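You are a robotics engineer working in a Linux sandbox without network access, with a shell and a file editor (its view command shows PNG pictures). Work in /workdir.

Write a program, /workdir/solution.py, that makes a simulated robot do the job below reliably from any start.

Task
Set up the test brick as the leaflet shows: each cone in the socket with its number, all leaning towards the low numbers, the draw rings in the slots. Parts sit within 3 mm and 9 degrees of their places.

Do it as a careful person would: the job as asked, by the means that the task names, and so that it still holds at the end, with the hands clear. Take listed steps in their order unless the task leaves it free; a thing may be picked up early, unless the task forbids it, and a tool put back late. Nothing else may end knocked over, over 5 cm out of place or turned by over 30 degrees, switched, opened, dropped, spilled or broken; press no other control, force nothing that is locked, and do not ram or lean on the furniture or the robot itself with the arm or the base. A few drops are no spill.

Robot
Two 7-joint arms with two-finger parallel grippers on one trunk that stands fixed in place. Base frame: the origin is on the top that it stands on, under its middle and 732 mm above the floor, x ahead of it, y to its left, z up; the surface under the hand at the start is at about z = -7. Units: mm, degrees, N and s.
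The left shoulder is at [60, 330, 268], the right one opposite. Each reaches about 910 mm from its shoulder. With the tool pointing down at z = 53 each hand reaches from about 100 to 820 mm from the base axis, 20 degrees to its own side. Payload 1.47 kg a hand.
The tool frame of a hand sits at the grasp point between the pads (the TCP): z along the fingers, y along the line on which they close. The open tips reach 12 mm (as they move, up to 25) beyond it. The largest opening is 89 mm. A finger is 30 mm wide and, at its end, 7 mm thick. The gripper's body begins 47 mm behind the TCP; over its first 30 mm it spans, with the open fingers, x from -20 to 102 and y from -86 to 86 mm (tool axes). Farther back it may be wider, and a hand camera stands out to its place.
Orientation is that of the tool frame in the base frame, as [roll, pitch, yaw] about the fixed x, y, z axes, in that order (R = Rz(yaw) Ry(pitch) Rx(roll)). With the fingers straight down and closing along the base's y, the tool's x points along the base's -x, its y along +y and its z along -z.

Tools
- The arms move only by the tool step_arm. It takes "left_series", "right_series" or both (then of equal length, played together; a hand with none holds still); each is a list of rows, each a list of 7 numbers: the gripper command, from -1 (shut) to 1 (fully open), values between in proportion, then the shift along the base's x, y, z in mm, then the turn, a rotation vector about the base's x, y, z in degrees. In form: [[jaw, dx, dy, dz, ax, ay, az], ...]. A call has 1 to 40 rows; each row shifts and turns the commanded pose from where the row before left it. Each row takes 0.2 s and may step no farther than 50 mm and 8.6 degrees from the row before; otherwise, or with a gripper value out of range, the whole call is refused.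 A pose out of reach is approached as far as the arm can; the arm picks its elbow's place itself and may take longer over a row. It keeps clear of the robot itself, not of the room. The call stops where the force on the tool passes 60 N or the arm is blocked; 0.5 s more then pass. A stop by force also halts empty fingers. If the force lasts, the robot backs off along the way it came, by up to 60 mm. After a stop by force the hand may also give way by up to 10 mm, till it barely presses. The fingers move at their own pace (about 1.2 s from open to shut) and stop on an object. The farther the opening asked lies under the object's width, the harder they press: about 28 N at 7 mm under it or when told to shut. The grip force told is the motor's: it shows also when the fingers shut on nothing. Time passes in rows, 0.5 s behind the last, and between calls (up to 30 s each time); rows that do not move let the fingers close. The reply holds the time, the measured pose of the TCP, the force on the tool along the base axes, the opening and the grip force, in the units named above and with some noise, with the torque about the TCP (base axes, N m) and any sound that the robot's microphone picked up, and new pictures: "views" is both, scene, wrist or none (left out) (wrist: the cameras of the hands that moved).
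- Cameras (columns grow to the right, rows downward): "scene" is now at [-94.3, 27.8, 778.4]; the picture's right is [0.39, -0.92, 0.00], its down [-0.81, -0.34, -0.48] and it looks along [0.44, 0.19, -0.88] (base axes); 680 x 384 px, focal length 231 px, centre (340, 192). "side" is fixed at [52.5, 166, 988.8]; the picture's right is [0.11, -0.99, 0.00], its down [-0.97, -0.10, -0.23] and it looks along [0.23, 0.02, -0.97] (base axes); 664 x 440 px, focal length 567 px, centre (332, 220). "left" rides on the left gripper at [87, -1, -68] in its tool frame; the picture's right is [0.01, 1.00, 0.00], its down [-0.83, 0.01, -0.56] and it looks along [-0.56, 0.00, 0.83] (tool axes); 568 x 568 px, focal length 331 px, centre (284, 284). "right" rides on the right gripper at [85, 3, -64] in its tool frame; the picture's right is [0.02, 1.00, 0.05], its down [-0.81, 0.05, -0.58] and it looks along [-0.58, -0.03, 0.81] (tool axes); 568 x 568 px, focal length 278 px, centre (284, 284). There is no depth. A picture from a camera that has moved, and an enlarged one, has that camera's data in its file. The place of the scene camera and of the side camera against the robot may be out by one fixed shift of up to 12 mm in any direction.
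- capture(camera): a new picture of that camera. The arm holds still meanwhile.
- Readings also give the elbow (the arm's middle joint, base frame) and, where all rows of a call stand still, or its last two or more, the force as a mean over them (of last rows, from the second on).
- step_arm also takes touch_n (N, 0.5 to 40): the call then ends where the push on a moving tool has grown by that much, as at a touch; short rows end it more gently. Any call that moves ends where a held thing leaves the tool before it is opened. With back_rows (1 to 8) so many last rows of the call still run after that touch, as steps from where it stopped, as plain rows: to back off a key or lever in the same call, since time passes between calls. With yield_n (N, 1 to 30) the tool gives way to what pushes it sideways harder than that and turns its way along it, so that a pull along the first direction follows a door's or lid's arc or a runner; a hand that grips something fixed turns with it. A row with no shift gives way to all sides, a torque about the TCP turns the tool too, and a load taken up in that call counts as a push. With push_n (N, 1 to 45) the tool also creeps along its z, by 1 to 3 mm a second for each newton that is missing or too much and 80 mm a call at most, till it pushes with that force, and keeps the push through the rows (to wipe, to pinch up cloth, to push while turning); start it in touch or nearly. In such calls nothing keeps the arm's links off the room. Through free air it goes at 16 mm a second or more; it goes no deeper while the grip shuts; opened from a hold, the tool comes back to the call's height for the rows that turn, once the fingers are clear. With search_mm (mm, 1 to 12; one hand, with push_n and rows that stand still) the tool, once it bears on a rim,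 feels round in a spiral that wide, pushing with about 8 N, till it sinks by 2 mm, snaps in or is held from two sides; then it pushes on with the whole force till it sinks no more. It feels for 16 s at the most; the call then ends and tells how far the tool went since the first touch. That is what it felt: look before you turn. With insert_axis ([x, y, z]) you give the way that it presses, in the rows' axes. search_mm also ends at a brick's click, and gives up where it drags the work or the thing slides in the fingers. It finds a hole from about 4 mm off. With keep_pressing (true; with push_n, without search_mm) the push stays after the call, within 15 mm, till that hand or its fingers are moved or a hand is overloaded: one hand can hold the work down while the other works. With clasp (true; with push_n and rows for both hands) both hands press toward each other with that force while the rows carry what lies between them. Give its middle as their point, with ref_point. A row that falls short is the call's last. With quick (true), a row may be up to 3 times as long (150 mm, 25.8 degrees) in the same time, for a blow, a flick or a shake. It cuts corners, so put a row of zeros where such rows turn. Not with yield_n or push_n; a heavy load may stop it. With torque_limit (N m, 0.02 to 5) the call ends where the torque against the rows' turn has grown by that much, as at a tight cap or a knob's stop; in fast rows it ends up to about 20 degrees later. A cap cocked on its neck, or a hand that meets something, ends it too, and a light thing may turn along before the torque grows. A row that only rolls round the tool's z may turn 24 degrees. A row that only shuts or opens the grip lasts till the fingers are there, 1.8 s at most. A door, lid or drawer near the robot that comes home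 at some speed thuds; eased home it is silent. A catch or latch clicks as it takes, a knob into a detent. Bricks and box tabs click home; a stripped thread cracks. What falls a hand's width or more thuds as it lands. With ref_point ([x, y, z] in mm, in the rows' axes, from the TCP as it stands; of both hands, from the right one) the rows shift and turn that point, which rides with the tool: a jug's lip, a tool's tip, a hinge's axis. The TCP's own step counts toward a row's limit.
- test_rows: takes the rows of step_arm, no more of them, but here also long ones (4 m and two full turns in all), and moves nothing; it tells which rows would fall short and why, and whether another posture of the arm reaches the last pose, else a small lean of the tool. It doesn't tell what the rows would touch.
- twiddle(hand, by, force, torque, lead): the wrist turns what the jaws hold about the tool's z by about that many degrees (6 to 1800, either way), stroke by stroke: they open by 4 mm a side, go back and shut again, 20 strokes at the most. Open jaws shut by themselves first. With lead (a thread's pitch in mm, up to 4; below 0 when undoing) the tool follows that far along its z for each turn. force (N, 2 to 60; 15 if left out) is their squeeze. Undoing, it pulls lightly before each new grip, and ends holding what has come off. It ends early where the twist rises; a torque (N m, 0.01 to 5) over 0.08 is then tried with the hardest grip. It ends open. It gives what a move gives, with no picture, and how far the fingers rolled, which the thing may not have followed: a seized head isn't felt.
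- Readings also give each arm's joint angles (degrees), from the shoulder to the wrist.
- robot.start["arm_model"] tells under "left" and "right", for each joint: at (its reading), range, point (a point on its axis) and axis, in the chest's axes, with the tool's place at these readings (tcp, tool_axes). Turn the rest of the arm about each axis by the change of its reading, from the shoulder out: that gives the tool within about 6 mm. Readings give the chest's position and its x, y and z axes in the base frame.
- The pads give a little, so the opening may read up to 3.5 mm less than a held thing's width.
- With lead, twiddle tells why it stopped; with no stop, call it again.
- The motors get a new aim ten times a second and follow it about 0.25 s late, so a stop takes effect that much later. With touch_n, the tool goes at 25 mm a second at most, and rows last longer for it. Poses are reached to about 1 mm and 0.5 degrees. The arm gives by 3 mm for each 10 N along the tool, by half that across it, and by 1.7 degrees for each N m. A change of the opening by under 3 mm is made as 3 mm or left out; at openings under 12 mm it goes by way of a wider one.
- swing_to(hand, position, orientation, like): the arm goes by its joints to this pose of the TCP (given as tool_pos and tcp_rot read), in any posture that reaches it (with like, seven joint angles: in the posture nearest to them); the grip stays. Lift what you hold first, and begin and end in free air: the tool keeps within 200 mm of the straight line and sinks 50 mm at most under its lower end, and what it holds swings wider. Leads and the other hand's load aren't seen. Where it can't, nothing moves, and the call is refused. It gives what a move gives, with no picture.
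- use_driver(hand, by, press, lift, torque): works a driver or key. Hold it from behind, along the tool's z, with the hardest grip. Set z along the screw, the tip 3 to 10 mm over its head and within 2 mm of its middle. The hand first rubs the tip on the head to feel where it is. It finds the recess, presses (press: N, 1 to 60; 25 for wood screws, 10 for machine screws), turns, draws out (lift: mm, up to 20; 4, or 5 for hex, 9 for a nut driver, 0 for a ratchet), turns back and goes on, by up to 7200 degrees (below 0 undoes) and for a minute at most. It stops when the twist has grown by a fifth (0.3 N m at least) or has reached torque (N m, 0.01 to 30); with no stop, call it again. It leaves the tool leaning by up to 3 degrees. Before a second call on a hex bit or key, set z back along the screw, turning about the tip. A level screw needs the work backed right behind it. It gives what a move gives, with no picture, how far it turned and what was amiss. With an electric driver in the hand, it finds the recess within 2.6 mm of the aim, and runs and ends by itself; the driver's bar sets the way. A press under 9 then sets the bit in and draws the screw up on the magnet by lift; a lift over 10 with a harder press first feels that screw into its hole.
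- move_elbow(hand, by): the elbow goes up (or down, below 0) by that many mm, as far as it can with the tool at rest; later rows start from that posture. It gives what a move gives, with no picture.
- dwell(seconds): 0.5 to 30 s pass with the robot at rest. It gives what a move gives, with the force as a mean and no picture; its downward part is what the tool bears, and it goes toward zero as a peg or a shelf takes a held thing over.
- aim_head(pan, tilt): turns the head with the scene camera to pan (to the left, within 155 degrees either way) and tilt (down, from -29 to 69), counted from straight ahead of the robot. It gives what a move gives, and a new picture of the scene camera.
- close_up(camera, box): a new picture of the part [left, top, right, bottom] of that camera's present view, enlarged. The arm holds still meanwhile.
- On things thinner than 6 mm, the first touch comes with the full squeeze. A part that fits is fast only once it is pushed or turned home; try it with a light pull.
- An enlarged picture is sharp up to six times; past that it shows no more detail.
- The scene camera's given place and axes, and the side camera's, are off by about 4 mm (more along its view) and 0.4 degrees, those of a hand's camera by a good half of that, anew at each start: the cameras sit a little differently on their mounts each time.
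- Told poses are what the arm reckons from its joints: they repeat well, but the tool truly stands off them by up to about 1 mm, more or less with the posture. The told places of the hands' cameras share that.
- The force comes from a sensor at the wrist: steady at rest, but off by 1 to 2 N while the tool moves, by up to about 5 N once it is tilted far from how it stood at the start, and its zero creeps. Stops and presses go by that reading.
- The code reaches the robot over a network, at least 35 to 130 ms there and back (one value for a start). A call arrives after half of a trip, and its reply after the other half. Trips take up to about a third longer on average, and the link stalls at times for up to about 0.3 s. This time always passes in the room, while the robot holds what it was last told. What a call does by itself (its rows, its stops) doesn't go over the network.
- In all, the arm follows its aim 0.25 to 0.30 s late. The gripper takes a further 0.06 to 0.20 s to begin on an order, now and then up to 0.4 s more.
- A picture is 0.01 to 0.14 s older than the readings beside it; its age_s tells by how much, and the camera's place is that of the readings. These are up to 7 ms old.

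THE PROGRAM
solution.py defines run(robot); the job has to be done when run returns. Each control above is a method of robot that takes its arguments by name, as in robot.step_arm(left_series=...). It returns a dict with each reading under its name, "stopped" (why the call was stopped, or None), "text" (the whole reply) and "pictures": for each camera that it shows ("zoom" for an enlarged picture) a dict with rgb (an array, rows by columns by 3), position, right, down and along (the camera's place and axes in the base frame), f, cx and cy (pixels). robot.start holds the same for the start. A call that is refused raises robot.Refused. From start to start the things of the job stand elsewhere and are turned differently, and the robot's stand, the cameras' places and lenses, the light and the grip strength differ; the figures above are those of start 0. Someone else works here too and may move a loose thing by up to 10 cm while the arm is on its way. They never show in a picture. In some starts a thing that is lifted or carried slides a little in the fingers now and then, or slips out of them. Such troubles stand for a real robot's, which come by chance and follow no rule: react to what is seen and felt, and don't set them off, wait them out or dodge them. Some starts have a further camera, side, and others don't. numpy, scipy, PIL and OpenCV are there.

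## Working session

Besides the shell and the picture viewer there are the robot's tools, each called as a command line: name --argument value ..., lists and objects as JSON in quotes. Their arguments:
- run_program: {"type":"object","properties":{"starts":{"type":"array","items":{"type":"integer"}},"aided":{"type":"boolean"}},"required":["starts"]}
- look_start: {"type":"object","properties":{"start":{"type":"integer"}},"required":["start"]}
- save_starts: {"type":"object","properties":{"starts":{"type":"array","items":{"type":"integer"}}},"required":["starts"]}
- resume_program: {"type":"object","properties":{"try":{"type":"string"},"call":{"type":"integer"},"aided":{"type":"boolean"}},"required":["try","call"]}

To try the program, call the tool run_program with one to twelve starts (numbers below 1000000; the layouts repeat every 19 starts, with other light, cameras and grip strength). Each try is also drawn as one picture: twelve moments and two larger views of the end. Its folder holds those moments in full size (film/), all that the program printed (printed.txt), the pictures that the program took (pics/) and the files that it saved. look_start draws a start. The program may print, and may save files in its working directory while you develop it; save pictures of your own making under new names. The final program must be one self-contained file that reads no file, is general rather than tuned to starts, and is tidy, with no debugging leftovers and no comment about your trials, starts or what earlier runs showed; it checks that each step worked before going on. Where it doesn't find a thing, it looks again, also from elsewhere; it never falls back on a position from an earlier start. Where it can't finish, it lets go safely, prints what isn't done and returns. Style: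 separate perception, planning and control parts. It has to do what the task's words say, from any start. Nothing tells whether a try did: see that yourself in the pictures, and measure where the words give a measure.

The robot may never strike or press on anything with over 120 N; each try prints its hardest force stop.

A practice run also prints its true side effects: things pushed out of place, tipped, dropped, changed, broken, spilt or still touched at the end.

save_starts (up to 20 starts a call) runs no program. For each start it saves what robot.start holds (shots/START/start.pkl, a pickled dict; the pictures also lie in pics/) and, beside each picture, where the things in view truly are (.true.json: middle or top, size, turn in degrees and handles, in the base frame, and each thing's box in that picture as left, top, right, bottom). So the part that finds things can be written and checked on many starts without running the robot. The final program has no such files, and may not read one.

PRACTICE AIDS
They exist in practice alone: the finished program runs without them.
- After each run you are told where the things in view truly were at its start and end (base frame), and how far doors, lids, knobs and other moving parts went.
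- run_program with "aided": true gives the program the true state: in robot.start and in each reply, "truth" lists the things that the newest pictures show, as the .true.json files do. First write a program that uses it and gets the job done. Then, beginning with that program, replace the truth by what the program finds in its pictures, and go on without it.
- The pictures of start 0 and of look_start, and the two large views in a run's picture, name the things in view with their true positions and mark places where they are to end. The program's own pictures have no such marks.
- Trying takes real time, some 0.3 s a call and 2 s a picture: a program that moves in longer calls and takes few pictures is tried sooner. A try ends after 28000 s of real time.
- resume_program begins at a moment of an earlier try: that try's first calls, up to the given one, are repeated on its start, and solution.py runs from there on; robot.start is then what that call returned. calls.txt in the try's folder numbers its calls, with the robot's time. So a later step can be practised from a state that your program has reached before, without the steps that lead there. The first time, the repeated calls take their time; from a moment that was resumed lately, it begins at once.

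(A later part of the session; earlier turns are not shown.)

```bash
cd /workdir && cat src/g_control.py src/h_job.py; cat devtail.py
```

```text
# ======================================================================================
# Control
# ======================================================================================

class Setback(Exception):
    """A step did not work out."""


class Body:
    """Moves the arms and takes pictures; keeps the arms' state up to date."""

    def __init__(self, robot):
        self.robot = robot
        self.arms = [Arm(name, robot.start) for name in HANDS]
        self.jaw = {arm: 1.0 for arm in self.arms}
        self.pictures = dict(robot.start["pictures"])

    def other(self, arm):
        return self.arms[arm is self.arms[0]]

    def call(self, control, **arguments):
        try:
            reply = getattr(self.robot, control)(**arguments)
        except self.robot.Refused as refusal:
            raise Setback(f"{control} was refused: {refusal}") from None
        for arm in self.arms:
            if arm.name + "_tool_pos" in reply:
                arm.read(reply)
        self.pictures.update(reply.get("pictures") or {})
        return reply

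    def rows(self, arm, path, step, spin):
        rows = []
        for start, end in zip([arm.tool, *path], path):
            distance, angle = gap(start, end)
            count = int(max(distance / step, angle / spin)) + 1
            change = np.concatenate(difference(start, end)) / count
            rows += [[self.jaw[arm], *change.tolist()]] * count
        return rows

    def reaches(self, arm, path):
        """Whether the robot itself expects to follow this path."""
        stride = len(path) // 38 + 1
        rows = self.rows(arm, path[::-stride][::-1], 1000, 180)
        reply = self.call("test_rows", **{arm.name + "_series": rows})
        return not any("fall short" in key for key in reply)

    def follow(self, arm, path, step=48.0, **options):
        """Moves the tool through the poses. Returns why it was stopped, or None."""
        rows = self.rows(arm, path, step, 8.4)
        for first in range(0, len(rows), 40):
            series = {arm.name + "_series": rows[first:first + 40]}
            stopped = self.call("step_arm", **series, **options)["stopped"]
            if stopped:
                return stopped
        return None

    def move(self, arm, path, **options):
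        stopped = self.follow(arm, path, **options)
        if stopped:
            raise Setback(stopped)

    def settle(self, arm, tool, within=0.3):
        """Brings the measured pose on to the wanted one."""
        for _ in range(4):
            distance, angle = gap(arm.tool, tool)
            if distance < within and angle < 1.5 * within:
                return
            self.move(arm, [tool], step=15)

    def grip(self, arm, opening):
        self.jaw[arm] = float(np.clip(2 * opening / FULL_OPENING - 1, -1, 1))
        self.follow(arm, [arm.tool])

    def cover(self, camera):
        """The robot's own solids, which may hide things from that camera."""
        solids = [(solid, np.eye(4)) for solid in MAST]
        for arm in self.arms:
            hand = gripper_solids(arm.tool, arm.opening)
            solids += hand[:-1] + [arm.column()] if arm.name == camera else hand + arm.solids()
        return solids

    def view(self, camera, picture):
        """A picture just taken, with the camera's place corrected as far as that is known."""
        offset = np.zeros(3)
        for arm in self.arms:
            if arm.name == camera and arm.correction is not None:
                offset = arm.tool[:3, :3] @ arm.correction
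        return View(picture, offset, self.cover(camera))

    def look(self, camera):
        return self.view(camera, self.call("capture", camera=camera)["pictures"][camera])

    def zoom(self, camera, points, margin):
        """An enlarged view of the points, with a margin in mm."""
        lens = View(self.pictures[camera])
        for arm in self.arms:
            if arm.name == camera:
                lens.pose = arm.tool @ arm.camera
        pixels = np.clip(lens.project(points), 0, lens.size)
        extent = np.ptp(pixels, axis=0) + 2 * margin / lens.mm_per_pixel(np.mean(points, 0))
        half = lens.size / 2 * np.clip((extent / lens.size).max(), 1 / 6, 1)
        middle = np.clip((pixels.min(0) + pixels.max(0)) / 2, half, lens.size - half)
        box = np.round([*middle - half, *middle + half]).astype(int).tolist()
        return self.view(camera, self.call("close_up", camera=camera, box=box)["pictures"]["zoom"])


class Pilot:
    """Takes the hands from place to place, one at a time, along planned routes."""

    def __init__(self, body, world):
        self.body, self.world = body, world
        self.arms = sorted(body.arms, key=lambda arm: length(arm.shoulder - world.area()[:3, 3]))
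        self.parked = set()

    def planner(self, arm, *without):
        return Planner(self.world, arm, self.body.other(arm), without)

    def raise_elbow(self, arm, planner, hand):
        best = arm.posture(arm.tool)
        if best is None or np.abs(best - arm.joints).max() > 150:
            return
        sag = arm.forward(best)[1][3, 2] - arm.forward(arm.joints)[1][3, 2]
        swing = [arm.track(joints, arm.tool) for joints in np.linspace(arm.joints, best, 6)]
        needed = np.minimum(planner.room(hand, arm.tool, arm.joints) - 2, 25)
        if sag > 25 and all(joints is not None and np.all(planner.room(hand, arm.tool, joints) > needed)
                            for joints in swing):
            with contextlib.suppress(Setback):
                self.body.call("move_elbow", hand=arm.name, by=float(sag - 3))

    def drive(self, arm, goals, without=(), tries=64):
        planner, hand = self.planner(arm, *without), hand_bodies(arm.opening, arm.load())
        if gap(arm.tool, planner.raised(hand, arm.tool))[0] < 15:
            self.raise_elbow(arm, planner, hand)
        for goal in goals:
            for route in itertools.islice(planner.routes(hand, arm.joints, arm.tool, goal, tries), 3):
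                if self.body.reaches(arm, route.path):
                    self.body.move(arm, route.path)
                    self.body.settle(arm, goal, within=4)
                    return
        raise Setback(f"the {arm.name} arm has no clear way")

    def park(self, arm):
        if arm not in self.parked:
            places = self.planner(arm).parking_places(hand_bodies(arm.opening, arm.load()))
            with contextlib.suppress(Setback):
                self.drive(arm, itertools.islice(places, 60), tries=5)
            self.parked.add(arm)

    def employ(self, arm):
        self.park(self.body.other(arm))
        self.parked.discard(arm)

    def travel(self, arm, goal, *without):
        self.employ(arm)
        self.drive(arm, [goal], without)

    def visit(self, target, distance, unlike=()):
        """Brings a hand camera to where it sees the target; returns that camera's name."""
        for arm in self.arms:
            hand = hand_bodies(arm.opening, arm.load())
            if next(self.planner(arm).viewpoints(hand, target, distance, unlike), None) is None:
                if self.body.other(arm) in self.parked:
                    continue
            self.employ(arm)
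            places = self.planner(arm).viewpoints(hand, target, distance, unlike)
            with contextlib.suppress(Setback):
                self.drive(arm, itertools.islice(places, 12), tries=16)
                return arm.name
        raise Setback("no hand can get a view of the place")


# ======================================================================================
# The job
# ======================================================================================

GOOD_BLOCK, GOOD_PART = 0.58, 0.72


class Scout:
    """Looks for the things and keeps what is known of them up to date."""

    def __init__(self, body, world, pilot):
        self.body, self.world, self.pilot = body, world, pilot

    def look(self, camera):
        """A whole picture. One that shows open fingers also tells where their camera sits."""
        view = self.body.look(camera)
        for arm in self.body.arms:
            if arm.name == camera and arm.correction is None and arm.opening > FULL_OPENING - 1:
                arm.correction = calibrate(View(self.body.pictures[camera]), arm.tool)
                return self.body.view(camera, self.body.pictures[camera])
        return view

    def cameras(self):
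        """Cameras that overlook the bench: first the fixed ones, then the hands' from many places."""
        yield from (camera for camera in ("scene", "side") if camera in self.body.pictures)
        for x, y in ((-270, 0), (0, -50), (270, 0), (-300, -220), (300, -220), (0, -270),
                     (-420, 180), (420, 180)):
            with contextlib.suppress(Setback):
                yield self.pilot.visit(apply(self.world.area(), [x, y, 0]), 400)
        for arm in self.body.arms:
            self.pilot.park(arm)
        yield "scene"

    def search(self, things):
        """Looks all over the bench for some blocks and parts; returns those it does not find."""
        for camera in self.cameras():
            view = self.look(camera)
            things = [thing for thing in things if not (
                self.spot_part if isinstance(thing, Part) else self.spot_block)(thing, camera, view)]
            if not things:
                break
        return things

    def spot_block(self, shape, camera, view):
        world = self.world
        others = world.screens(shape, *(part for part in world.parts if part.pose is not None))
        for rough in find_blocks(view, shape, world.area(), world.scale, others)[:2]:
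            close = self.body.zoom(camera, apply(rough.pose, shape.corners), 45)
            match = best_of(find_blocks(close, shape, world.area(), world.scale, others))
            if match.quality > GOOD_BLOCK:
                world.move_block(shape, match.pose)
                return True
        return False

    def track_block(self, shape, camera, view):
        """Makes sure of a block that should be in the view; it may have been moved."""
        match = fit_block(view, shape, self.world.blocks[shape], 4, self.world.screens(shape))
        if match.quality > GOOD_BLOCK:
            self.world.move_block(shape, match.pose)
        elif not self.spot_block(shape, camera, view):
            missing = self.search([shape])
            raise Setback("a block is gone" if missing else "a block was moved")

    def rests(self, shape, point):
        """The ways in which a part may lie near this point: on the bench, or on a block."""
        levels = [self.world.table]
        for block, pose in self.world.blocks.items():
            beyond = (np.abs(apply(inverse(pose), point)) - block.corners.max(0))[:2].max()
            if beyond < 15:
                levels = [pose[2, 3]] + (levels if beyond > -25 else [])
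        return [shift(Z * level) @ scaling(self.world.scale) @ rest
                for level in levels for rest in RESTS[shape]]

    def spot_part(self, part, camera, view):
        """Finds a loose part by its colour and shape; nearest to where it was, if that is known."""
        world = self.world
        others = world.solids(part)
        known = [pair for pair in others if pair[0] not in BRICK.solids + HOLDER.solids]
        blobs = find_blobs(view, part.tint, world.area(), known)
        points = [view.on_plane(pixel, Z * (world.table + 25)) for pixel, _ in blobs[:4]]
        if part.pose is not None:
            points.sort(key=lambda point: length(point - part.middle()))
        for point in points:
            close = self.body.zoom(camera, [point], 65)
            blobs = find_blobs(close, part.tint, world.area(), known)
            for pixel, colour in sorted(blobs[:3], key=lambda b: length(b[0] - close.project(point)))[:1]:
                match = find_part(close, part.shape, colour, self.rests(part.shape, point), pixel, others)
                if match.quality > GOOD_PART and not world.is_taken(part, match.pose):
                    part.rests(match.pose)
                    return True
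        return False

    def confirm(self, part, camera, spread):
        """Whether a part is about where it is thought to be; if so, its pose is refined."""
        view = self.body.zoom(camera, apply(part.pose, part.shape.corners), 14)
        match = fit_part(view, part.shape, part.pose, spread, self.world.solids(part))
        if match.quality > GOOD_PART:
            part.pose = match.pose
        return match.quality > GOOD_PART

    def locate(self, part):
        """Takes a close look at a part, wherever it has got to."""
        eyes = []
        for _ in range(4):
            if part.pose is None and self.search([part]):
                break
            camera = self.pilot.visit(part.middle(), 270, eyes)
            view = self.look(camera)
            if part.carrier is not None:
                self.track_block(part.carrier, camera, view)
                if self.confirm(part, camera, [2, 2, 0.3, 2, 2, 10]):
                    return
            if self.spot_part(part, camera, view):
                return
            eyes.append(view.eye)
            if len(eyes) > 1:
                part.rests(None)
        raise Setback(f"{part.name} cannot be found")

    def close_view(self, shape, eyes):
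        """An enlarged view of a block, from a side not looked from yet."""
        for _ in range(3):
            with contextlib.suppress(Setback):
                camera = self.pilot.visit(self.world.blocks[shape][:3, 3], 270, eyes)
                self.track_block(shape, camera, self.look(camera))
                corners = apply(self.world.blocks[shape], shape.corners)
                return self.body.zoom(camera, np.vstack([corners, corners + 50 * Z]), 5)
        raise Setback("a block cannot be seen from close by")

    def measure_kit(self):
        """Takes the bench's height and the kit's size from views of the brick."""
        world, views = self.world, []
        for _ in range(6):
            view = self.close_view(BRICK, [view.eye for view, _ in views])
            views = [(earlier, pose) for earlier, pose in views
                     if np.all(np.less(gap(squared(pose), squared(world.blocks[BRICK])), (12, 1.5)))]
            views.append((view, world.blocks[BRICK]))
            if len(views) > 2:
                match = measure_block([view for view, _ in views], BRICK, world.blocks[BRICK],
                                      world.solids(BRICK))
                if match.quality > GOOD_BLOCK:
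                    return world.gauge(match.pose)
                del views[0]
        raise Setback("the brick cannot be measured")

    def read_holder(self):
        """Finds how each cone stands in the holder, and tells them apart by their colours."""
        world, eyes = self.world, []
        best, colours = [NO_MATCH] * len(HOLES), [None] * len(HOLES)
        while len(eyes) < 2 or (len(eyes) < 5 and min(match.quality for match in best) < 0.75):
            view = self.close_view(HOLDER, eyes)
            eyes.append(view.eye)
            holder = world.blocks[HOLDER]
            for k, hole in enumerate(HOLES):
                match, colour = find_cone_in_hole(view, holder @ shift(hole - HOLE_DEPTH * Z),
                                                  world.solids())
                if match.quality >= best[k].quality:
                    best[k], colours[k] = Match(match.quality, inverse(holder) @ match.pose), colour
        for match, index in zip(best, name_cones(colours)):
            world.cones[index].rests(world.blocks[HOLDER] @ match.pose, HOLDER)


class Job:
    def __init__(self, robot):
        self.body = body = Body(robot)
        for arm in body.arms:
            arm.correction = calibrate(View(body.pictures[arm.name]), arm.tool)
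        view = body.view("scene", body.pictures["scene"])
        leaflet = find_leaflet(view)
        self.world = World(leaflet, find_bench(view, leaflet), body.arms)
        self.pilot = Pilot(body, self.world)
        self.scout = Scout(body, self.world, self.pilot)

    def survey(self):
        world, scout = self.world, self.scout
        if scout.search([BRICK, HOLDER]):
            raise Setback("the brick or the cones' holder cannot be found")
        scout.measure_kit()
        scout.read_holder()
        scout.search(world.rings)

    def choose(self, part):
        """The best transfer of a part to its place."""
        options = []
        for arm in self.pilot.arms:
            grips = standing_grips(part.shape, part.pose)
            found = self.pilot.planner(arm, part).transfers(part, grips, self.world.goals(part))
            options += [(transfer.cost + 2 * (arm is not self.pilot.arms[0]), transfer) for transfer in found]
            if found and found[0].cost < 5:
                break
        if not options:
            raise Setback(f"no grip leads {part.name} to its place")
        return min(options, key=lambda option: option[0])[1]

    def take(self, part, transfer):
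        body, arm = self.body, transfer.arm
        relative = inverse(part.pose) @ transfer.grip.tool
        self.pilot.employ(arm)
        body.grip(arm, transfer.opening)
        self.pilot.travel(arm, hover(transfer.grip.tool, part.shape, part.pose))
        if not self.scout.confirm(part, arm.name, [3, 3, 0.5, 0, 0, 8]):
            raise Setback(f"{part.name} is not where it was")
        tool = part.pose @ relative
        body.settle(arm, hover(tool, part.shape, part.pose), within=1)
        body.move(arm, [tool], step=5, touch_n=7)
        if not self.scout.confirm(part, arm.name, [2, 2, 0.5, 0, 0, 4]):
            raise Setback(f"{part.name} is not between the fingers")
        body.settle(arm, part.pose @ relative)
        body.grip(arm, 0)
        if abs(arm.opening + 1.5 - transfer.grip.width) > 3.5:
            raise Setback(f"the fingers did not close on {part.name}")
        arm.part, arm.hold = part, inverse(arm.tool) @ part.pose
        part.rests(None)
        body.move(arm, [shift(20 * Z) @ arm.tool], step=7)

    def see_hold(self, arm, view, spread):
        """Measures how the part sits in the fingers."""
        tips = arm.tool @ shift(Z * (tip_reach(arm.opening) - 8))
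        match = fit_part(view, arm.part.shape, arm.tool @ arm.hold, spread, self.world.solids(), tips)
        if match.quality > GOOD_PART:
            arm.hold = inverse(arm.tool) @ match.pose
        return match.quality > GOOD_PART

    def check_grip(self, arm):
        if arm.opening < 2.5:
            raise Setback(f"{arm.part.name} slipped out of the fingers")

    def insert(self, arm, goal):
        body, world, part = self.body, self.world, arm.part
        seat = inverse(world.blocks[BRICK]) @ goal
        depth = -seat[2, 3] * world.scale

        def tool_at(height):
            return shift(Z * height) @ world.blocks[BRICK] @ seat @ inverse(arm.hold)

        self.check_grip(arm)
        hand = hand_bodies(arm.opening, arm.load())
        self.pilot.travel(arm, self.pilot.planner(arm).raised(hand, tool_at(0)))
        self.check_grip(arm)
        self.scout.track_block(BRICK, arm.name, body.look(arm.name))
        view = body.zoom(arm.name, apply(arm.tool @ arm.hold, part.shape.corners), 14)
        self.see_hold(arm, view, [4, 2, 5, 5, 6, 3])
        body.move(arm, [tool_at(depth + 18)], step=20)
        for _ in range(4):
            self.check_grip(arm)
            view = body.zoom(arm.name, [apply(world.blocks[BRICK] @ seat, Z * (depth + 15))], 50)
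            match = fit_block(view, BRICK, world.blocks[BRICK], 1.5, world.screens(BRICK), height_doubt=1.0)
            if match.quality > GOOD_BLOCK:
                world.move_block(BRICK, match.pose)
            self.see_hold(arm, view, [2, 1, 1, 3, 3, 2])
            body.settle(arm, tool_at(depth + 5), within=1)
            body.follow(arm, [tool_at(depth + 3), tool_at(-5)], step=2, touch_n=6)
            self.check_grip(arm)
            if (arm.tool - tool_at(0))[2, 3] > 3:
                body.follow(arm, [arm.tool] * 3, push_n=8, search_mm=3, insert_axis=[0, 0, -1])
                self.check_grip(arm)
            if (arm.tool - tool_at(0))[2, 3] < 3:
                break
            body.move(arm, [tool_at(depth + 18)], step=7)
        else:
            raise Setback(f"{part.name} does not go in")
        body.grip(arm, arm.opening + 1.5 + RELEASE)
        arm.part = None
        part.rests(world.blocks[BRICK] @ seat, BRICK)
        body.move(arm, [hover(arm.tool, part.shape, part.pose)], step=12)
        if not self.scout.confirm(part, arm.name, [1, 1, 0.3, 2, 2, 3]):
            raise Setback(f"{part.name} does not stand in its place")

    def clear(self, arm):
        hand = hand_bodies(arm.opening, arm.load())
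        self.body.move(arm, [self.pilot.planner(arm).raised(hand, arm.tool)])

    def do(self):
        self.survey()
        for part in self.world.parts:
            for attempt in range(3):
                try:
                    if all(arm.part is None for arm in self.body.arms):
                        if attempt or part.carrier is None:
                            self.scout.locate(part)
                        transfer = self.choose(part)
                        seat = inverse(self.world.blocks[BRICK]) @ transfer.goal
                        self.take(part, transfer)
                    self.insert(transfer.arm, self.world.blocks[BRICK] @ seat)
                    break
                except Setback as setback:
                    print(setback)
                    if part.carrier is BRICK:
                        break
                finally:
                    for arm in self.body.arms:
                        if arm.opening < 2.5:
                            arm.part = None
                        if arm not in self.pilot.parked:
                            self.clear(arm)
            else:
                raise Setback("gave up")
        for arm in self.body.arms:
            self.pilot.park(arm)


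def run(robot):
    try:
        Job(robot).do()
    except Setback as setback:
        print("Not done:", setback)

# ---------------- development only
import pickle as _pk, time as _tm, traceback as _tb, sys as _sys
np.set_printoptions(precision=1,suppress=True,linewidth=200)
class _Rec:
    def __init__(s,robot):
        s._r=robot;s.start=robot.start;s.Refused=robot.Refused;s.log=[];s.n=0;s.truth=robot.start.get('truth');s._keep('start',{},robot.start)
    def _keep(s,name,k,r):
        r=dict(r);r['pictures']={c:{a:b for a,b in p.items() if a!='rgb'} for c,p in (r.get('pictures') or {}).items()};s.log.append((name,k,r))
    def __getattr__(s,name):
        def f(**k):
            try: r=getattr(s._r,name)(**k)
            except s.Refused as e: s.log.append((name,k,{'refused':str(e)}));_say('REFUSED',name,e);raise
            s.n+=1;s._keep(name,k,r)
            if r.get('pictures') and r.get('truth'): s.truth=r['truth']
            if r.get('stopped') and 'as was asked' not in r['stopped']: _say('STOP',r['stopped'])
            for l in r['text'].split('\n'):
                if 'sound' in l or 'short' in l or 'heard' in l: _say('  !',l[:200])
            return r
        return f
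_R=None;_out=[]
def _say(*a):
    _out.append(f'[{_R.n if _R else 0}] '+' '.join(f'{x:.2f}' if isinstance(x,float) else str(x) for x in a))
    if _ECHO: _print(_out[-1])
_ECHO=False;_print=print
def print(*a): _say('>>',*a);_print(f'[{_R.n}]',*a)
def _vs(shape,pose):
    if pose is None: return 'None'
    c=apply(pose,shape.middle);o=f'{c} yaw {heading(pose[:3,0]):.1f} tilt {angle_between(pose[:3,2],Z):.1f}'
    T=[t for t in (_R.truth or []) if t['name']=={BRICK:'test brick',HOLDER:'cone holder',CONE:'firing cone',RING:'draw ring'}[shape]]
    if T:
        t=min(T,key=lambda t:length(c-t['centre']));e=wrap(heading(pose[:3,0])-t['yaw'])
        o+=f" ERR {c-t['centre']} {(wrap(2*e)/2 if shape is RING else e):.1f} t{t['tilt']}"
    return o
_N={BRICK:'brick',HOLDER:'holder',CONE:'cone',RING:'ring'}
def _spy(owner,name,show):
    f=owner[name] if isinstance(owner,dict) else getattr(owner,name)
    def g(*a,**k):
        r=f(*a,**k);show(_sys._getframe(1).f_code.co_name,r,*a,**k);return r
    owner.__setitem__(name,g) if isinstance(owner,dict) else setattr(owner,name,g)
_G=globals()
def _m(n): return lambda c,r,v,sh,*a,**k: c!='<genexpr>' and _say(' ',c,n,_N[sh],float(r.quality),_vs(sh,r.pose))
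for _n in ('fit_block','fit_part','find_part','measure_block'): _spy(_G,_n,_m(_n))
_spy(_G,'find_blocks',lambda c,r,v,sh,*a:_say('  find_blocks',_N[sh],[round(m.quality,2) for m in r],_vs(sh,best_of(r).pose)))
_spy(_G,'find_cone_in_hole',lambda c,r,*a:_say('  hole',r[0].quality,np.round(r[1]*100),_vs(CONE,r[0].pose)))
_spy(_G,'find_blobs',lambda c,r,*a,**k:_say('  blobs',[b[0].astype(int).tolist() for b in r[:6]]))
_spy(_G,'calibrate',lambda c,r,*a:_say('calibrate',r))
_spy(World,'gauge',lambda c,r,w,b:_say('gauge',float(w.table),f'{w.scale:.4f}',[(t['size'],t['foot_top_z']) for t in _R.truth or [] if t['name']=='test brick']))
_spy(Job,'choose',lambda c,r,j,p,*a,**k:_say('CHOOSE',p.name,r.arm.name,float(r.cost),float(r.grip.cost),float(r.grip.width),r.arm.stance(r.grip.tool),r.arm.stance(r.goal@inverse(p.pose)@r.grip.tool)))
_spy(Body,'grip',lambda c,r,b,a,o:_say('  grip',float(o),float(a.opening),a.force))
_spy(Body,'settle',lambda c,r,b,a,t,within=.3:within<1 and _say('  settle',np.array(difference(t,a.tool)).ravel()))
_spy(Body,'follow',lambda c,r,b,a,p,**k:c!='move' and ('touch_n' in k or 'push_n' in k) and _say('  TOUCH',bool(r),np.array(difference(p[-1],a.tool)).ravel(),a.force,'push_n' in k and (r or [x for x in _R.log[-1][2]['text'].split('\n') if not x.startswith(('left','right','chest','head','t:'))]) or ''))
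_run=run
def run(robot):
    global _R
    _R=_Rec(robot);t=_tm.process_time()
    try: _run(_R)
    except Exception: _say(_tb.format_exc());raise
    finally:
        if not _ECHO: _pk.dump(_R.log,open('log.pkl','wb'));open('trace.txt','w').write('\n'.join(_out)+'\n');_print('cpu',round(_tm.process_time()-t))
def _held(c,r,j,arm,*a,**k):
    p=arm.tool@arm.hold;_say('  hold',np.array(difference(squared(_H.get(arm.part,arm.hold)),squared(arm.hold))).ravel(),float(arm.opening));_H[arm.part]=arm.hold
_H={}
_spy(Job,'see_hold',_held)
_spy(Job,'take',lambda c,r,j,p,t:_H.__setitem__(p,t.arm.hold))
```

View /workdir/start0/pics/000_scene.png

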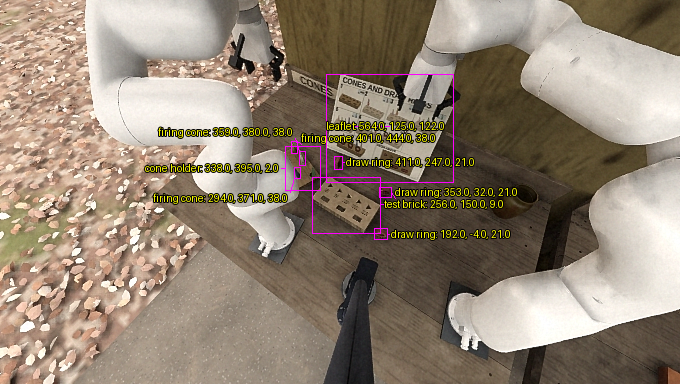

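```bash
cd /workdir && ls runs | tail -20; ls runs/010_start110; cat runs/010_start110/trace.txt | cut -c1-170 | head -120; cat replay.py show.py ev.py odd.py f.sh sub.py
```

```text
002_start0
003_start0
004_start0
006_start11
007_start2
008_start0
008_start1
008_start3
009_start4
009_start5
009_start6
009_start7
009_start8
009_start9
010_start105
010_start106
010_start107
010_start108
010_start109
010_start110
calls.txt
cases.pkl
film
film.png
log.pkl
pics
printed.txt
solution.py
trace.txt
[0] calibrate [-0.7 -1.   1.7]
[0] calibrate [ 2.   0.4 -2.6]
[1]   find_blocks brick [0.91, 0.54, 0.38, 0.23] [ 403.1 -193.4   10.8] yaw -36.3 tilt 0.0 ERR [-10.9  -8.4   2.8] -0.3 t0
[2]   find_blocks brick [0.81, 0.44, 0.41, 0.23] [ 403.1 -193.4   10.8] yaw -36.4 tilt 0.0 ERR [-10.9  -8.4   2.8] -0.4 t0
[2]   find_blocks holder [0.76, 0.61, 0.37, 0.03] [169.3 -61.4   4. ] yaw -21.3 tilt 0.0
[3]   find_blocks holder [0.76, 0.52, 0.35] [169.1 -61.4   4. ] yaw -21.5 tilt 0.0
[9]   track_block fit_block brick 0.25 [ 403.8 -192.2   10.8] yaw -36.9 tilt 0.0 ERR [-10.2  -7.2   2.8] -0.9 t0
[9]   find_blocks brick [0.78, 0.44, 0.42, 0.12] [ 413.8 -183.7   10.9] yaw -35.8 tilt 0.0 ERR [-0.2  1.3  2.9] 0.2 t0
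[10]   find_blocks brick [0.73, 0.4, 0.39] [ 413.8 -183.8   10.8] yaw -35.9 tilt 0.0 ERR [-0.2  1.2  2.8] 0.1 t0
[14]   track_block fit_block brick 0.54 [ 413.9 -182.3   10.8] yaw -35.9 tilt 0.0 ERR [-0.1  2.7  2.8] 0.1 t0
[14]   find_blocks brick [0.8, 0.49, 0.38, 0.35] [ 415.8 -185.5   10.9] yaw -35.9 tilt 0.0 ERR [ 1.8 -0.5  2.9] 0.1 t0
[15]   find_blocks brick [0.75, 0.42, 0.4] [ 415.8 -185.6   10.9] yaw -35.9 tilt 0.0 ERR [ 1.8 -0.6  2.9] 0.1 t0
[19]   track_block fit_block brick 0.51 [ 416.3 -186.1   10.9] yaw -35.9 tilt 0.0 ERR [ 2.3 -1.1  2.9] 0.1 t0
[19]   find_blocks brick [0.8, 0.43, 0.42, 0.32] [ 413.9 -186.4   10.9] yaw -35.8 tilt 0.0 ERR [-0.1 -1.4  2.9] 0.2 t0
[20]   find_blocks brick [0.75, 0.44, 0.38] [ 413.9 -186.4   10.8] yaw -35.9 tilt 0.0 ERR [-0.1 -1.4  2.8] 0.1 t0
[21]   measure_kit measure_block brick 0.81 [ 414.4 -185.1    8.6] yaw -35.9 tilt 0.0 ERR [ 0.4 -0.1  0.6] 0.1 t0
[21] gauge -6.94 0.9802 [([223.0, 111.0, 31.0], [-8.0, 24.0])]
[24]   track_block fit_block holder 0.25 [170.4 -64.4   1.9] yaw -21.1 tilt 0.0 ERR [ -4.6 -12.4   0.9] -0.1 t0
[24]   find_blocks holder [0.75, 0.47, 0.37, 0.25] [175.2 -52.1   1.9] yaw -21.0 tilt 0.0 ERR [ 0.2 -0.1  0.9] 0.0 t0
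[25]   find_blocks holder [0.72, 0.41, 0.36] [175.4 -52.2   1.9] yaw -21.0 tilt 0.0 ERR [ 0.4 -0.2  0.9] 0.0 t0
[26]   hole 0.97 [419.  36.   3.] [118.6  -4.3  37.4] yaw -98.3 tilt 0.0 ERR [0.6 0.7 0.4] 0.7 t0
[26]   hole 0.96 [410. -45.  16.] [182.  -30.1  37.4] yaw -137.2 tilt 0.0 ERR [ 1.  -0.1  0.4] 0.8 t0
[26]   hole 0.77 [459.  -7.  -4.] [247.  -54.4  37.4] yaw -138.7 tilt 0.0 ERR [ 1.  -0.4  0.4] -4.7 t0
[26]   hole 0.88 [317. -28. -37.] [125.  -61.3  37.4] yaw 83.6 tilt 0.0 ERR [2.  0.7 0.4] -1.4 t0
[26]   hole 0.97 [433.   8.  71.] [203.6 -91.3  37.4] yaw -109.0 tilt 0.0 ERR [0.6 0.7 0.4] 1.0 t0
[29]   track_block fit_block holder 0.71 [174.7 -52.1   1.9] yaw -21.0 tilt 0.0 ERR [-0.3 -0.1  0.9] 0.0 t0
[30]   hole 0.96 [409.  40.   2.] [118.4  -4.6  37.4] yaw -98.8 tilt 0.0 ERR [0.4 0.4 0.4] 0.2 t0
[30]   hole 0.97 [476. -40.   9.] [182.2 -30.6  37.4] yaw -137.7 tilt 0.0 ERR [ 1.2 -0.6  0.4] 0.3 t0
[30]   hole 0.93 [528.  -7.  -6.] [248.3 -55.2  37.4] yaw -135.1 tilt 0.0 ERR [ 2.3 -1.2  0.4] -1.1 t0
[30]   hole 0.98 [321. -37. -48.] [123.1 -62.1  37.4] yaw 83.8 tilt 0.0 ERR [ 0.1 -0.1  0.4] -1.2 t0
[30]   hole 0.95 [373.  10.  81.] [203.2 -91.6  37.4] yaw -110.7 tilt 0.0 ERR [0.2 0.4 0.4] -0.7 t0
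[31]   blobs [[348, 103]]
[32]   blobs [[336, 204]]
[32]   find_part fit_part ring 0.80 [ 674.3 -273.7   20. ] yaw -177.0 tilt 0.0 ERR [-13.7  -9.7   0. ] -1.0 t0
[32]   spot_part find_part ring 0.81 [ 674.4 -273.7   20.1] yaw -177.0 tilt 0.0 ERR [-13.6  -9.7   0.1] -1.0 t0
[32]   blobs []
[32]   blobs []
[33]   blobs [[365, 170], [395, 305]]
[34]   blobs [[332, 222]]
[34]   find_part fit_part ring 0.78 [462.5 -93.7  20. ] yaw -37.8 tilt 0.0 ERR [-3.5 -8.7  0. ] 0.2 t0
[34]   spot_part find_part ring 0.78 [462.5 -93.8  20. ] yaw -37.7 tilt 0.0 ERR [-3.5 -8.8  0. ] 0.3 t0
[34]   blobs [[395, 305]]
[35]   blobs [[330, 219]]
[35]   find_part fit_part ring 0.91 [ 304.2 -313.2   20.1] yaw 76.1 tilt 0.0 ERR [-2.8 -7.2  0.1] -0.9 t0
[35]   spot_part find_part ring 0.91 [ 304.2 -313.2   20.1] yaw 76.1 tilt 0.0 ERR [-2.8 -7.2  0.1] -0.9 t0
[35] CHOOSE cone 8 right 2.95 0.00 11.45 [ 80.  334.   58.6  -0.1   4.7 -88.3] [ 35.9 368.7  72.   -4.4  -1.5  18.2]
[36]   grip 31.45 31.20 [ 0.2 -0.3  0.1]
[39]   confirm fit_part cone 0.99 [118.6  -4.3  37.4] yaw -98.3 tilt 0.0 ERR [0.6 0.7 0.4] 0.7 t0
[41]   confirm fit_part cone 1.00 [119.1  -4.3  37.4] yaw -98.8 tilt 0.0 ERR [1.1 0.7 0.4] 0.2 t0
[45]   settle [-0.2  0.   0.1 -0.3 -0.1  0.2]
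[46]   grip 0.00 10.80 [0.4 0.1 0.4]
[50]   track_block fit_block brick 0.82 [ 414.1 -184.7    8.6] yaw -35.9 tilt 0.0 ERR [0.1 0.3 0.6] 0.1 t0
[51]   see_hold fit_part cone 0.98 [ 361.4 -117.1  144.2] yaw -35.7 tilt 1.0 ERR [ 0.4 -0.1  1.2] 0.3 t0
[51]   hold [-1.2  0.4  0.3 -0.  -0.9 -0.2] 10.80
[53]   insert fit_block brick 0.93 [ 414.1 -185.     8.4] yaw -35.9 tilt 0.0 ERR [0.1 0.  0.4] 0.1 t0
[53]   see_hold fit_part cone 0.99 [ 360.7 -115.3   78.6] yaw -35.5 tilt 0.2 ERR [-0.3 -0.3  0.6] 0.5 t1
[53]   hold [-0.1 -0.2 -0.1  0.  -0.2 -0.2] 10.80
[55]   TOUCH True [ 0.4  0.3  5.6 -0.2 -0.3 -0.1] [0.  0.2 0.4] 
[56]   grip 22.30 22.90 [0.2 0.1 0.1]
[58]   confirm fit_part cone 0.96 [ 361.3 -115.2   50.6] yaw -36.1 tilt 0.3 ERR [-0.7 -0.2  0.6] -0.1 t0
[59] CHOOSE cone 9 right 3.01 0.00 11.40 [ 58.5 284.7  59.7   5.3   4.9  42.5] [ 30.7 386.4  72.9  -5.8   4.3 143.3]
[60]   grip 31.40 31.70 [ 0.  -0.1 -0.1]
[63]   confirm fit_part cone 0.99 [203.4 -91.5  37.4] yaw -109.4 tilt 0.0 ERR [0.4 0.5 0.4] 0.6 t0
[65]   confirm fit_part cone 0.99 [203.2 -91.6  37.4] yaw -109.7 tilt 0.0 ERR [0.2 0.4 0.4] 0.3 t0
[69]   settle [-0.3  0.5  0.6  0.1  0.1  0.2]
[70]   grip 0.00 10.80 [ 0.1 -0.1 -0.1]
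[74]   track_block fit_block brick 0.89 [ 414.3 -185.1    8.4] yaw -35.9 tilt 0.0 ERR [ 0.3 -0.1  0.4] 0.1 t0
[75]   see_hold fit_part cone 0.99 [ 391.6 -139.6  142.7] yaw -36.8 tilt 5.3 ERR [-2.4  0.4  2.7] -0.8 t5
[75]   hold [ 1.4 -2.9  1.5  4.6 -2.   1.2] 9.90
[77]   insert fit_block brick 0.91 [ 414.8 -184.9    8.6] yaw -35.9 tilt 0.0 ERR [0.8 0.1 0.6] 0.1 t0
[77]   see_hold fit_part cone 0.97 [ 393.8 -139.8   77.2] yaw -36.4 tilt 0.5 ERR [-2.2  0.2  4.2] -1.4 t2
[77]   hold [-0.6  0.4  0.3 -0.2 -0.7  0.5] 9.90
[82]   TOUCH True [-0.5  0.2 16.7 -0.1 -0.3  0.1] [0.1 0.3 0.3] 
[83] STOP stopped in row 3 (right hand): it sank and bears again, or is held from two sides; the commanded pose is now the measured one
[83]   TOUCH True [-0.5  0.9 -7.8  0.3  0.4 -0.8] [0.3 0.8 0.7] stopped in row 3 (right hand): it sank and bears again, or is held from two sides; the commanded pose is n
[85]   insert fit_block brick 0.88 [ 414.4 -185.4    7.9] yaw -35.9 tilt 0.0 ERR [ 0.4 -0.4 -0.1] 0.1 t0
[85]   see_hold fit_part cone 0.93 [ 393.9 -140.5   78.6] yaw -36.1 tilt 1.2 ERR [-3.1  0.5  3.6] -1.1 t3
[85]   hold [ 1.  -1.7  0.5  1.2  0.4  0.1] 9.90
[87]   TOUCH True [-0.7  0.7  9.2 -0.2  0.5  0.1] [-0.1  0.  -0.2] 
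[88]   TOUCH False [ 0.8  1.1 -0.5  0.3 -0.3 -2.6] [-2.7 -2.4  8.2] ['the right tool went since the first touch: [0.3, 0.7, -0.4]']
[90]   insert fit_block brick 0.88 [ 416.9 -185.     8.5] yaw -36.3 tilt 0.0 ERR [-0.1 -0.   0.5] -0.3 t0
[90]   see_hold fit_part cone 0.99 [ 395.9 -139.5   73.6] yaw -33.0 tilt 2.0 ERR [-2.1  0.5  2.6] 0.0 t0
[90]   hold [-2.4  0.1  0.5  0.5 -2.1 -1.8] 9.90
[92]   TOUCH True [-0.5  0.3  8.   0.3 -0.2  0.1] [-0.3 -0.3  0.1] 
[93]   TOUCH False [ 0.3 -1.  -0.8  0.8 -0.1 -0.7] [0.5 3.9 6. ] ['the right tool went since the first touch: [0.1, -1.1, -0.6]']
[94]   grip 21.40 21.60 [ 0.1 -0.1 -0.3]
[96]   confirm fit_part cone 0.91 [ 400.5 -140.1   50.7] yaw -29.2 tilt 3.7 ERR [-1.5  0.9  0.7] 6.8 t0
[97] CHOOSE cone 10 right 3.20 0.00 11.40 [ 68.1 330.4  59.7  -4.1   6.  -55.8] [ 24.6 399.3  72.9  -0.1  -7.2  89.1]
[98]   grip 31.40 31.70 [-0.1  0.3 -0.3]
[101]   confirm fit_part cone 0.98 [181.4 -30.1  37.5] yaw -138.1 tilt 0.0 ERR [ 0.4 -0.1  0.5] -0.1 t0
[103]   confirm fit_part cone 0.99 [181.7 -30.1  37.4] yaw -137.2 tilt 0.0 ERR [ 0.7 -0.1  0.4] 0.8 t0
[107]   settle [-0.4  0.5  0.1  0.1  0.1 -0.2]
[108]   grip 0.00 10.80 [0.1 0.  0. ]
[112]   track_block fit_block brick 0.88 [ 421.2 -186.7    8.5] yaw -36.3 tilt 0.0 ERR [ 0.2 -0.7  0.5] -0.3 t0
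[113]   see_hold fit_part cone 0.94 [ 429.9 -166.7  143.4] yaw -40.6 tilt 4.1 ERR [-0.1 -1.7 -0.6] -3.6 t4
[113]   hold [-1.6  0.7  1.3 -3.8 -0.2  4. ] 10.80
[115]   insert fit_block brick 0.67 [ 421.2 -187.     8.4] yaw -36.3 tilt 0.0 ERR [ 0.2 -1.   0.4] -0.3 t0
[115]   see_hold fit_part cone 0.92 [ 435.5 -164.9   78.4] yaw -36.1 tilt 0.4 ERR [ 0.5 -1.9 -0.6] -4.1 t1
[115]   hold [-0.4 -0.2  0.2 -0.2 -0.5  0.2] 10.80
[118]   TOUCH True [ 0.2 -0.6 12.2  0.3  0.1  0.1] [-0.1  0.2  0.2] 
[119] STOP stopped in row 3 (right hand): it sank and bears again, or is held from two sides; the commanded pose is now the measured one
[119]   TOUCH True [-1.1 -0.6 -8.2  0.2 -0.4 -1.9] [ 0.5 -0.4  0.7] stopped in row 3 (right hand): it sank and bears again, or is held from two sides; the commanded pose 
[120]   grip 22.30 22.40 [-0.1  0.  -0.4]
[122]   confirm fit_part cone 0.99 [ 434.6 -165.9   50.7] yaw -34.7 tilt 0.3 ERR [ 0.6 -0.9  0.7] -0.7 t0
[123] CHOOSE cone 11 right 3.83 0.00 11.45 [ 76.7 272.2  58.6   0.6  -4.6 -82.9] [  19.3  429.2   71.8   -3.9   -2.6 -145.6]
[124]   grip 31.45 31.70 [-0.3  0.1 -0.1]
[127]   confirm fit_part cone 0.99 [122.7 -61.8  37.4] yaw 84.7 tilt 0.0 ERR [-0.3  0.2  0.4] -0.3 t0
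[130]   confirm fit_part cone 0.98 [123.1 -62.1  37.4] yaw 85.2 tilt 0.0 ERR [ 0.1 -0.1  0.4] 0.2 t0
[134]   settle [-0.3  0.3  0.1  0.1 -0.2  0.1]
[135]   grip 0.00 10.80 [ 0.3  0.3 -0.3]
[139]   track_block fit_block brick 0.83 [ 421.3 -186.5    8.4] yaw -36.2 tilt 0.0 ERR [ 0.3 -0.5  0.4] -0.2 t0
[140]   see_hold fit_part cone 0.99 [ 468.2 -190.1  144.3] yaw -36.4 tilt 0.7 ERR [ 0.2 -0.1  1.3] -0.4 t0
[140]   hold [-0.4 -0.5 -0.7  0.1 -0.4 -0.3] 10.80
[142]   insert fit_block brick 0.87 [ 421.8 -186.2    7.9] yaw -36.2 tilt 0.0 ERR [ 0.8 -0.2 -0.1] -0.2 t0
[142]   see_hold fit_part cone 0.99 [ 468.3 -189.2   79.3] yaw -36.2 tilt 0.4 ERR [ 0.3 -0.2  1.3] -0.2 t1
[142]   hold [ 0.  -0.3 -0.   0.1 -0.1  0. ] 10.80
[144]   TOUCH True [-0.1 -0.   6.9 -0.1  0.1  0. ] [0.2 0.1 0.4] 
[145]   grip 22.30 22.90 [0.1 0.1 0. ]
[147]   confirm fit_part cone 0.96 [ 468.6 -188.6   50.1] yaw -35.9 tilt 0.2 ERR [0.6 0.4 0.1] 0.1 t0
[148] CHOOSE cone 12 right 2.84 0.00 11.40 [  54.7  337.8   59.7    6.8    2.5 -159.8] [ 15.7 456.4  72.4  -6.7   2.7 -22. ]
"""replay.py RUN : replays a run with its own solution.py and stores the perception calls as cases."""
import sys,pickle,glob,importlib.util,numpy as np,os,json
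from PIL import Image
class End(BaseException): pass
def load_log(run):
    L=pickle.load(open(run+'/log.pkl','rb'))
    nums=sorted({os.path.basename(f).split('_')[0] for f in glob.glob(run+'/pics/*.png')},key=int);i=0
    for n,k,r in L:
        if r.get('pictures'):
            for c,p in r['pictures'].items(): p['file']=f'{run}/pics/{nums[i]}_{c}.png'
            i+=1
    return L
def with_rgb(p): return dict(p,rgb=np.array(Image.open(p['file']).convert('RGB')))
class Fake:
    class Refused(Exception): pass
    def __init__(s,run,upto=10**9):
        s.L=load_log(run);s.i=0;s.upto=upto;s.start=s.get(0)
    def get(s,i):
        r=dict(s.L[i][2]);r['pictures']={c:with_rgb(p) for c,p in (r.get('pictures') or {}).items()};return r
    def __getattr__(s,name):
        def f(**k):
            s.i+=1
            if s.i>=len(s.L) or s.i>s.upto or s.L[s.i][0]!=name: raise End(s.i,name)
            if 'refused' in s.L[s.i][2]: raise s.Refused(s.L[s.i][2]['refused'])
            return s.get(s.i)
        return f
def module(path):
    sp=importlib.util.spec_from_file_location('sol',path);m=importlib.util.module_from_spec(sp);sp.loader.exec_module(m);return m
def cases(run):
    if os.path.exists(run+'/cases.pkl'): return pickle.load(open(run+'/cases.pkl','rb'))
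    m=module(run+'/solution.py');m._ECHO=True;m._print=lambda *a:None;out=[]
    init=m.View.__init__
    def vi(s,p,offset=(0,0,0),cover=()):
        init(s,p,offset,cover);s._src=({k:v for k,v in p.items() if k!='rgb'},offset)
    m.View.__init__=vi
    def enc(a):
        if isinstance(a,m.View): return ('#view',*a._src,enc(a.cover))
        if isinstance(a,m.Shape): return ('#shape',m._N[a].upper())
        if isinstance(a,m.Solid): return ('#solid',a.corners)
        if isinstance(a,(list,tuple)): return [enc(x) for x in a]
        return a
    for name in ('fit_block','fit_part','find_part','measure_block','find_blocks','find_cone_in_hole','find_blobs'):
        def wrap(f,name=name):
            def g(*a,**k):
                c=sys._getframe(1).f_code.co_name;r=f(*a,**k)
                if c!='<genexpr>': out.append(dict(run=run,n=m._R.n,fn=name,caller=c,args=enc(a),kw={x:enc(y) for x,y in k.items()},result=enc(r),truth=m._R.truth))
                return r
            return g
        if hasattr(m,name): setattr(m,name,wrap(getattr(m,name)))
    try: m.run(Fake(run))
    except End as e: print('replay ended',e)
    except Exception as e: print('exception',repr(e))
    pickle.dump(out,open(run+'/cases.pkl','wb'));return out
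_S={}
def dec(a,lib):
    if isinstance(a,tuple):
        if a[0]=='#view': return lib.View(with_rgb(a[1]),a[2],dec(a[3],lib))
        if a[0]=='#shape': return getattr(lib,a[1])
        if a[0]=='#solid':
            k=a[1].tobytes()
            for sh in (lib.BRICK,lib.HOLDER):
                if a[1].shape==(8,3) and np.abs(a[1]-sh.solids[0].corners).max()<1: return sh.solids[0]
            if k not in _S: _S[k]=lib.Solid(a[1])
            return _S[k]
    if isinstance(a,list): return [dec(x,lib) for x in a]
    return a
if __name__=='__main__':
    for r in sys.argv[1:]: print(r,len(cases(r)))
"""show.py RUN:N[:fn] ... draws the stored (or re-run with -r) results"""
from dev import *;import lib,replay,sys;from lib import *
def overlay(c,rerun=False):
    a=replay.dec(c['args'],lib);v=a[0]
    r=getattr(lib,c['fn'])(*a,**{k:replay.dec(x,lib) for k,x in c['kw'].items()}) if rerun else c['result']
    if c['fn']=='find_cone_in_hole': r=r[0];sh=CONE;oth=a[2]
    else: sh=a[1];oth=next((x for x in a[2:] if isinstance(x,list) and x and isinstance(x[0],list) and isinstance(x[0][0],Solid)),[])
    if c['fn']=='find_blocks': r=r[0] if r else (0,None)
    q,pose=r;im=np.ascontiguousarray(np.uint8(np.clip(v.rgb*min(2,110/v.rgb.mean()),0,255)))
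    if pose is not None:
        s=Sighting(v,sh,v.likeness(colour_in(v,part_mask(v,sh,pose))) if sh in(CONE,RING) else None,oth);s.find_edges(pose,2);im=draw(s,pose,im)
    cv2.putText(im,f"{c['run'][5:]}:{c['n']} {c['caller']} {q:.2f}",(5,18),0,.6,(255,255,0),2);return im
if __name__=='__main__':
    ims=[]
    for x in sys.argv[1:]:
        if x[0]=='-': continue
        r,n,*fn=x.split(':');r=glob.glob('runs/'+r.replace('_','_start'))[0]
        for c in replay.cases(r):
            if c['n']==int(n) and c['fn'] not in('find_blobs','measure_block') and (not fn or c['fn']==fn[0]): ims.append(overlay(c,'-r' in sys.argv))
    mont(ims,'v/a.png',3 if len(ims)>4 else 2,480 if len(ims)>4 else 568)
"""ev.py fn[,fn] runglob [perturb|false] [thr]"""
from dev import *;import lib,replay,sys,collections;from lib import *
NM={BRICK:'test brick',HOLDER:'cone holder',CONE:'firing cone',RING:'draw ring'}
def err(sh,pose,truth):
    T=[t for t in truth or [] if t['name']==NM[sh]]
    if pose is None or not T: return np.full(4,np.nan)
    c=apply(pose,sh.middle);t=min(T,key=lambda t:length(c-t['centre']));e=wrap(heading(pose[:3,0])-t['yaw'])
    return np.array([*(c-t['centre']),wrap(2*e)/2 if sh is RING else e])
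if __name__=='__main__':
  fns=sys.argv[1].split(',');mode=sys.argv[3] if len(sys.argv)>3 else '';thr=float(sys.argv[4]) if len(sys.argv)>4 else .65
  rng=np.random.default_rng(0);Q=collections.defaultdict(list)
  for run in sorted(glob.glob('runs/'+sys.argv[2])):
    if not os.path.exists(run+'/trace.txt'): continue
    for c in replay.cases(run):
        if c['fn'] not in fns: continue
        a=replay.dec(c['args'],lib);kw={k:replay.dec(x,lib) for k,x in c['kw'].items()};f=getattr(lib,c['fn'])
        sh=CONE if c['fn']=='find_cone_in_hole' else a[1]
        if mode=='perturb':
            r0=f(*a,**kw)
            a[2]=nudged(r0.pose,rng.uniform(-1.5,1.5,6)*a[3],a[5] if len(a)>5 else None) if c['fn']=='fit_part' else nudged(r0.pose,rng.uniform(-1.5,1.5,6)*a[3]*[1,1,0,0,0,.3])
        if mode=='false':
            d=circle(1,1,rng.uniform(0,360))[0];a[2]=nudged(a[2],[*d*16,0,0,60 if c['fn']=='fit_part' else 0])
        r=f(*a,**kw)
        if c['fn']=='find_cone_in_hole': r=r[0]
        if c['fn']=='find_blocks':
            for m in r:
                e=err(sh,m.pose,c['truth'])
                if not np.isnan(e[0]): Q['block '+str(length(e)<20)].append(m.quality)
                if (length(e)<20)!=(m.quality>thr) and not np.isnan(e[0]): print(run,c['n'],NM[sh],round(m.quality,2),e)
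            continue
        e=err(sh,r.pose,c['truth']);Q[c['caller']+' '+NM[sh]].append(r.quality)
        if mode=='perturb':
            d=np.abs(apply(r.pose,sh.corners)-apply(r0.pose,sh.corners)).max()
            if d>1.5 and r.quality<r0.quality-.05: print(run,c['n'],c['caller'],NM[sh],round(r0.quality,2),round(r.quality,2),round(d,1))
        elif (r.quality>thr) if mode=='false' else (r.quality<thr or abs(e[3])>5): print(run,c['n'],c['caller'],NM[sh],round(r.quality,2),e)
  for k,q in Q.items(): print(k,len(q),np.percentile(q,[0,10,50,90,100]))
import sys,glob,re,numpy as np
for f in sorted(glob.glob(f'runs/{sys.argv[1]}*/trace.txt')):
    print('==',f[5:-10]);g=False
    for l in open(f):
        l=re.sub(r'\s+',' ',l.strip());w=l.split(' ')
        v=lambda:np.array(re.findall(r'\[([^\]]*)\]',l)[1].split(),float)
        if len(w)<2: continue
        if w[1]=='gauge': g=True
        if (w[1] in('>>','!','STOP','REFUSED','Traceback') or w[1]=='TOUCH' and not 3.5<v()[2]<6.8 or w[1]=='hold' and np.abs(v()).max()>2.5
            or len(w)>4 and g and (w[2] in('fit_part','find_part') and float(w[4])<(.85 if w[2]=="fit_part" else .72) or w[2]=='fit_block' and float(w[4])<.65) or w[1]=='CHOOSE' and float(w[5])>6): print(l[:420 if w[1]=="TOUCH" else 170])
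f () 
{ 
    awk -F'[][]' -v a=$2 -v b=$3 '$2>=a&&$2<=b' runs/$1/trace.txt | sed 's/  */ /g' | cut -c1-${4:-125}
}
def sub(f,a,b):
    f=[g for g in __import__('glob').glob(f'src/{f}_*.py')][0] if len(f)==1 else f
    s=open(f).read();assert s.count(a)==1,(f,s.count(a),a);open(f,'w').write(s.replace(a,b))
```

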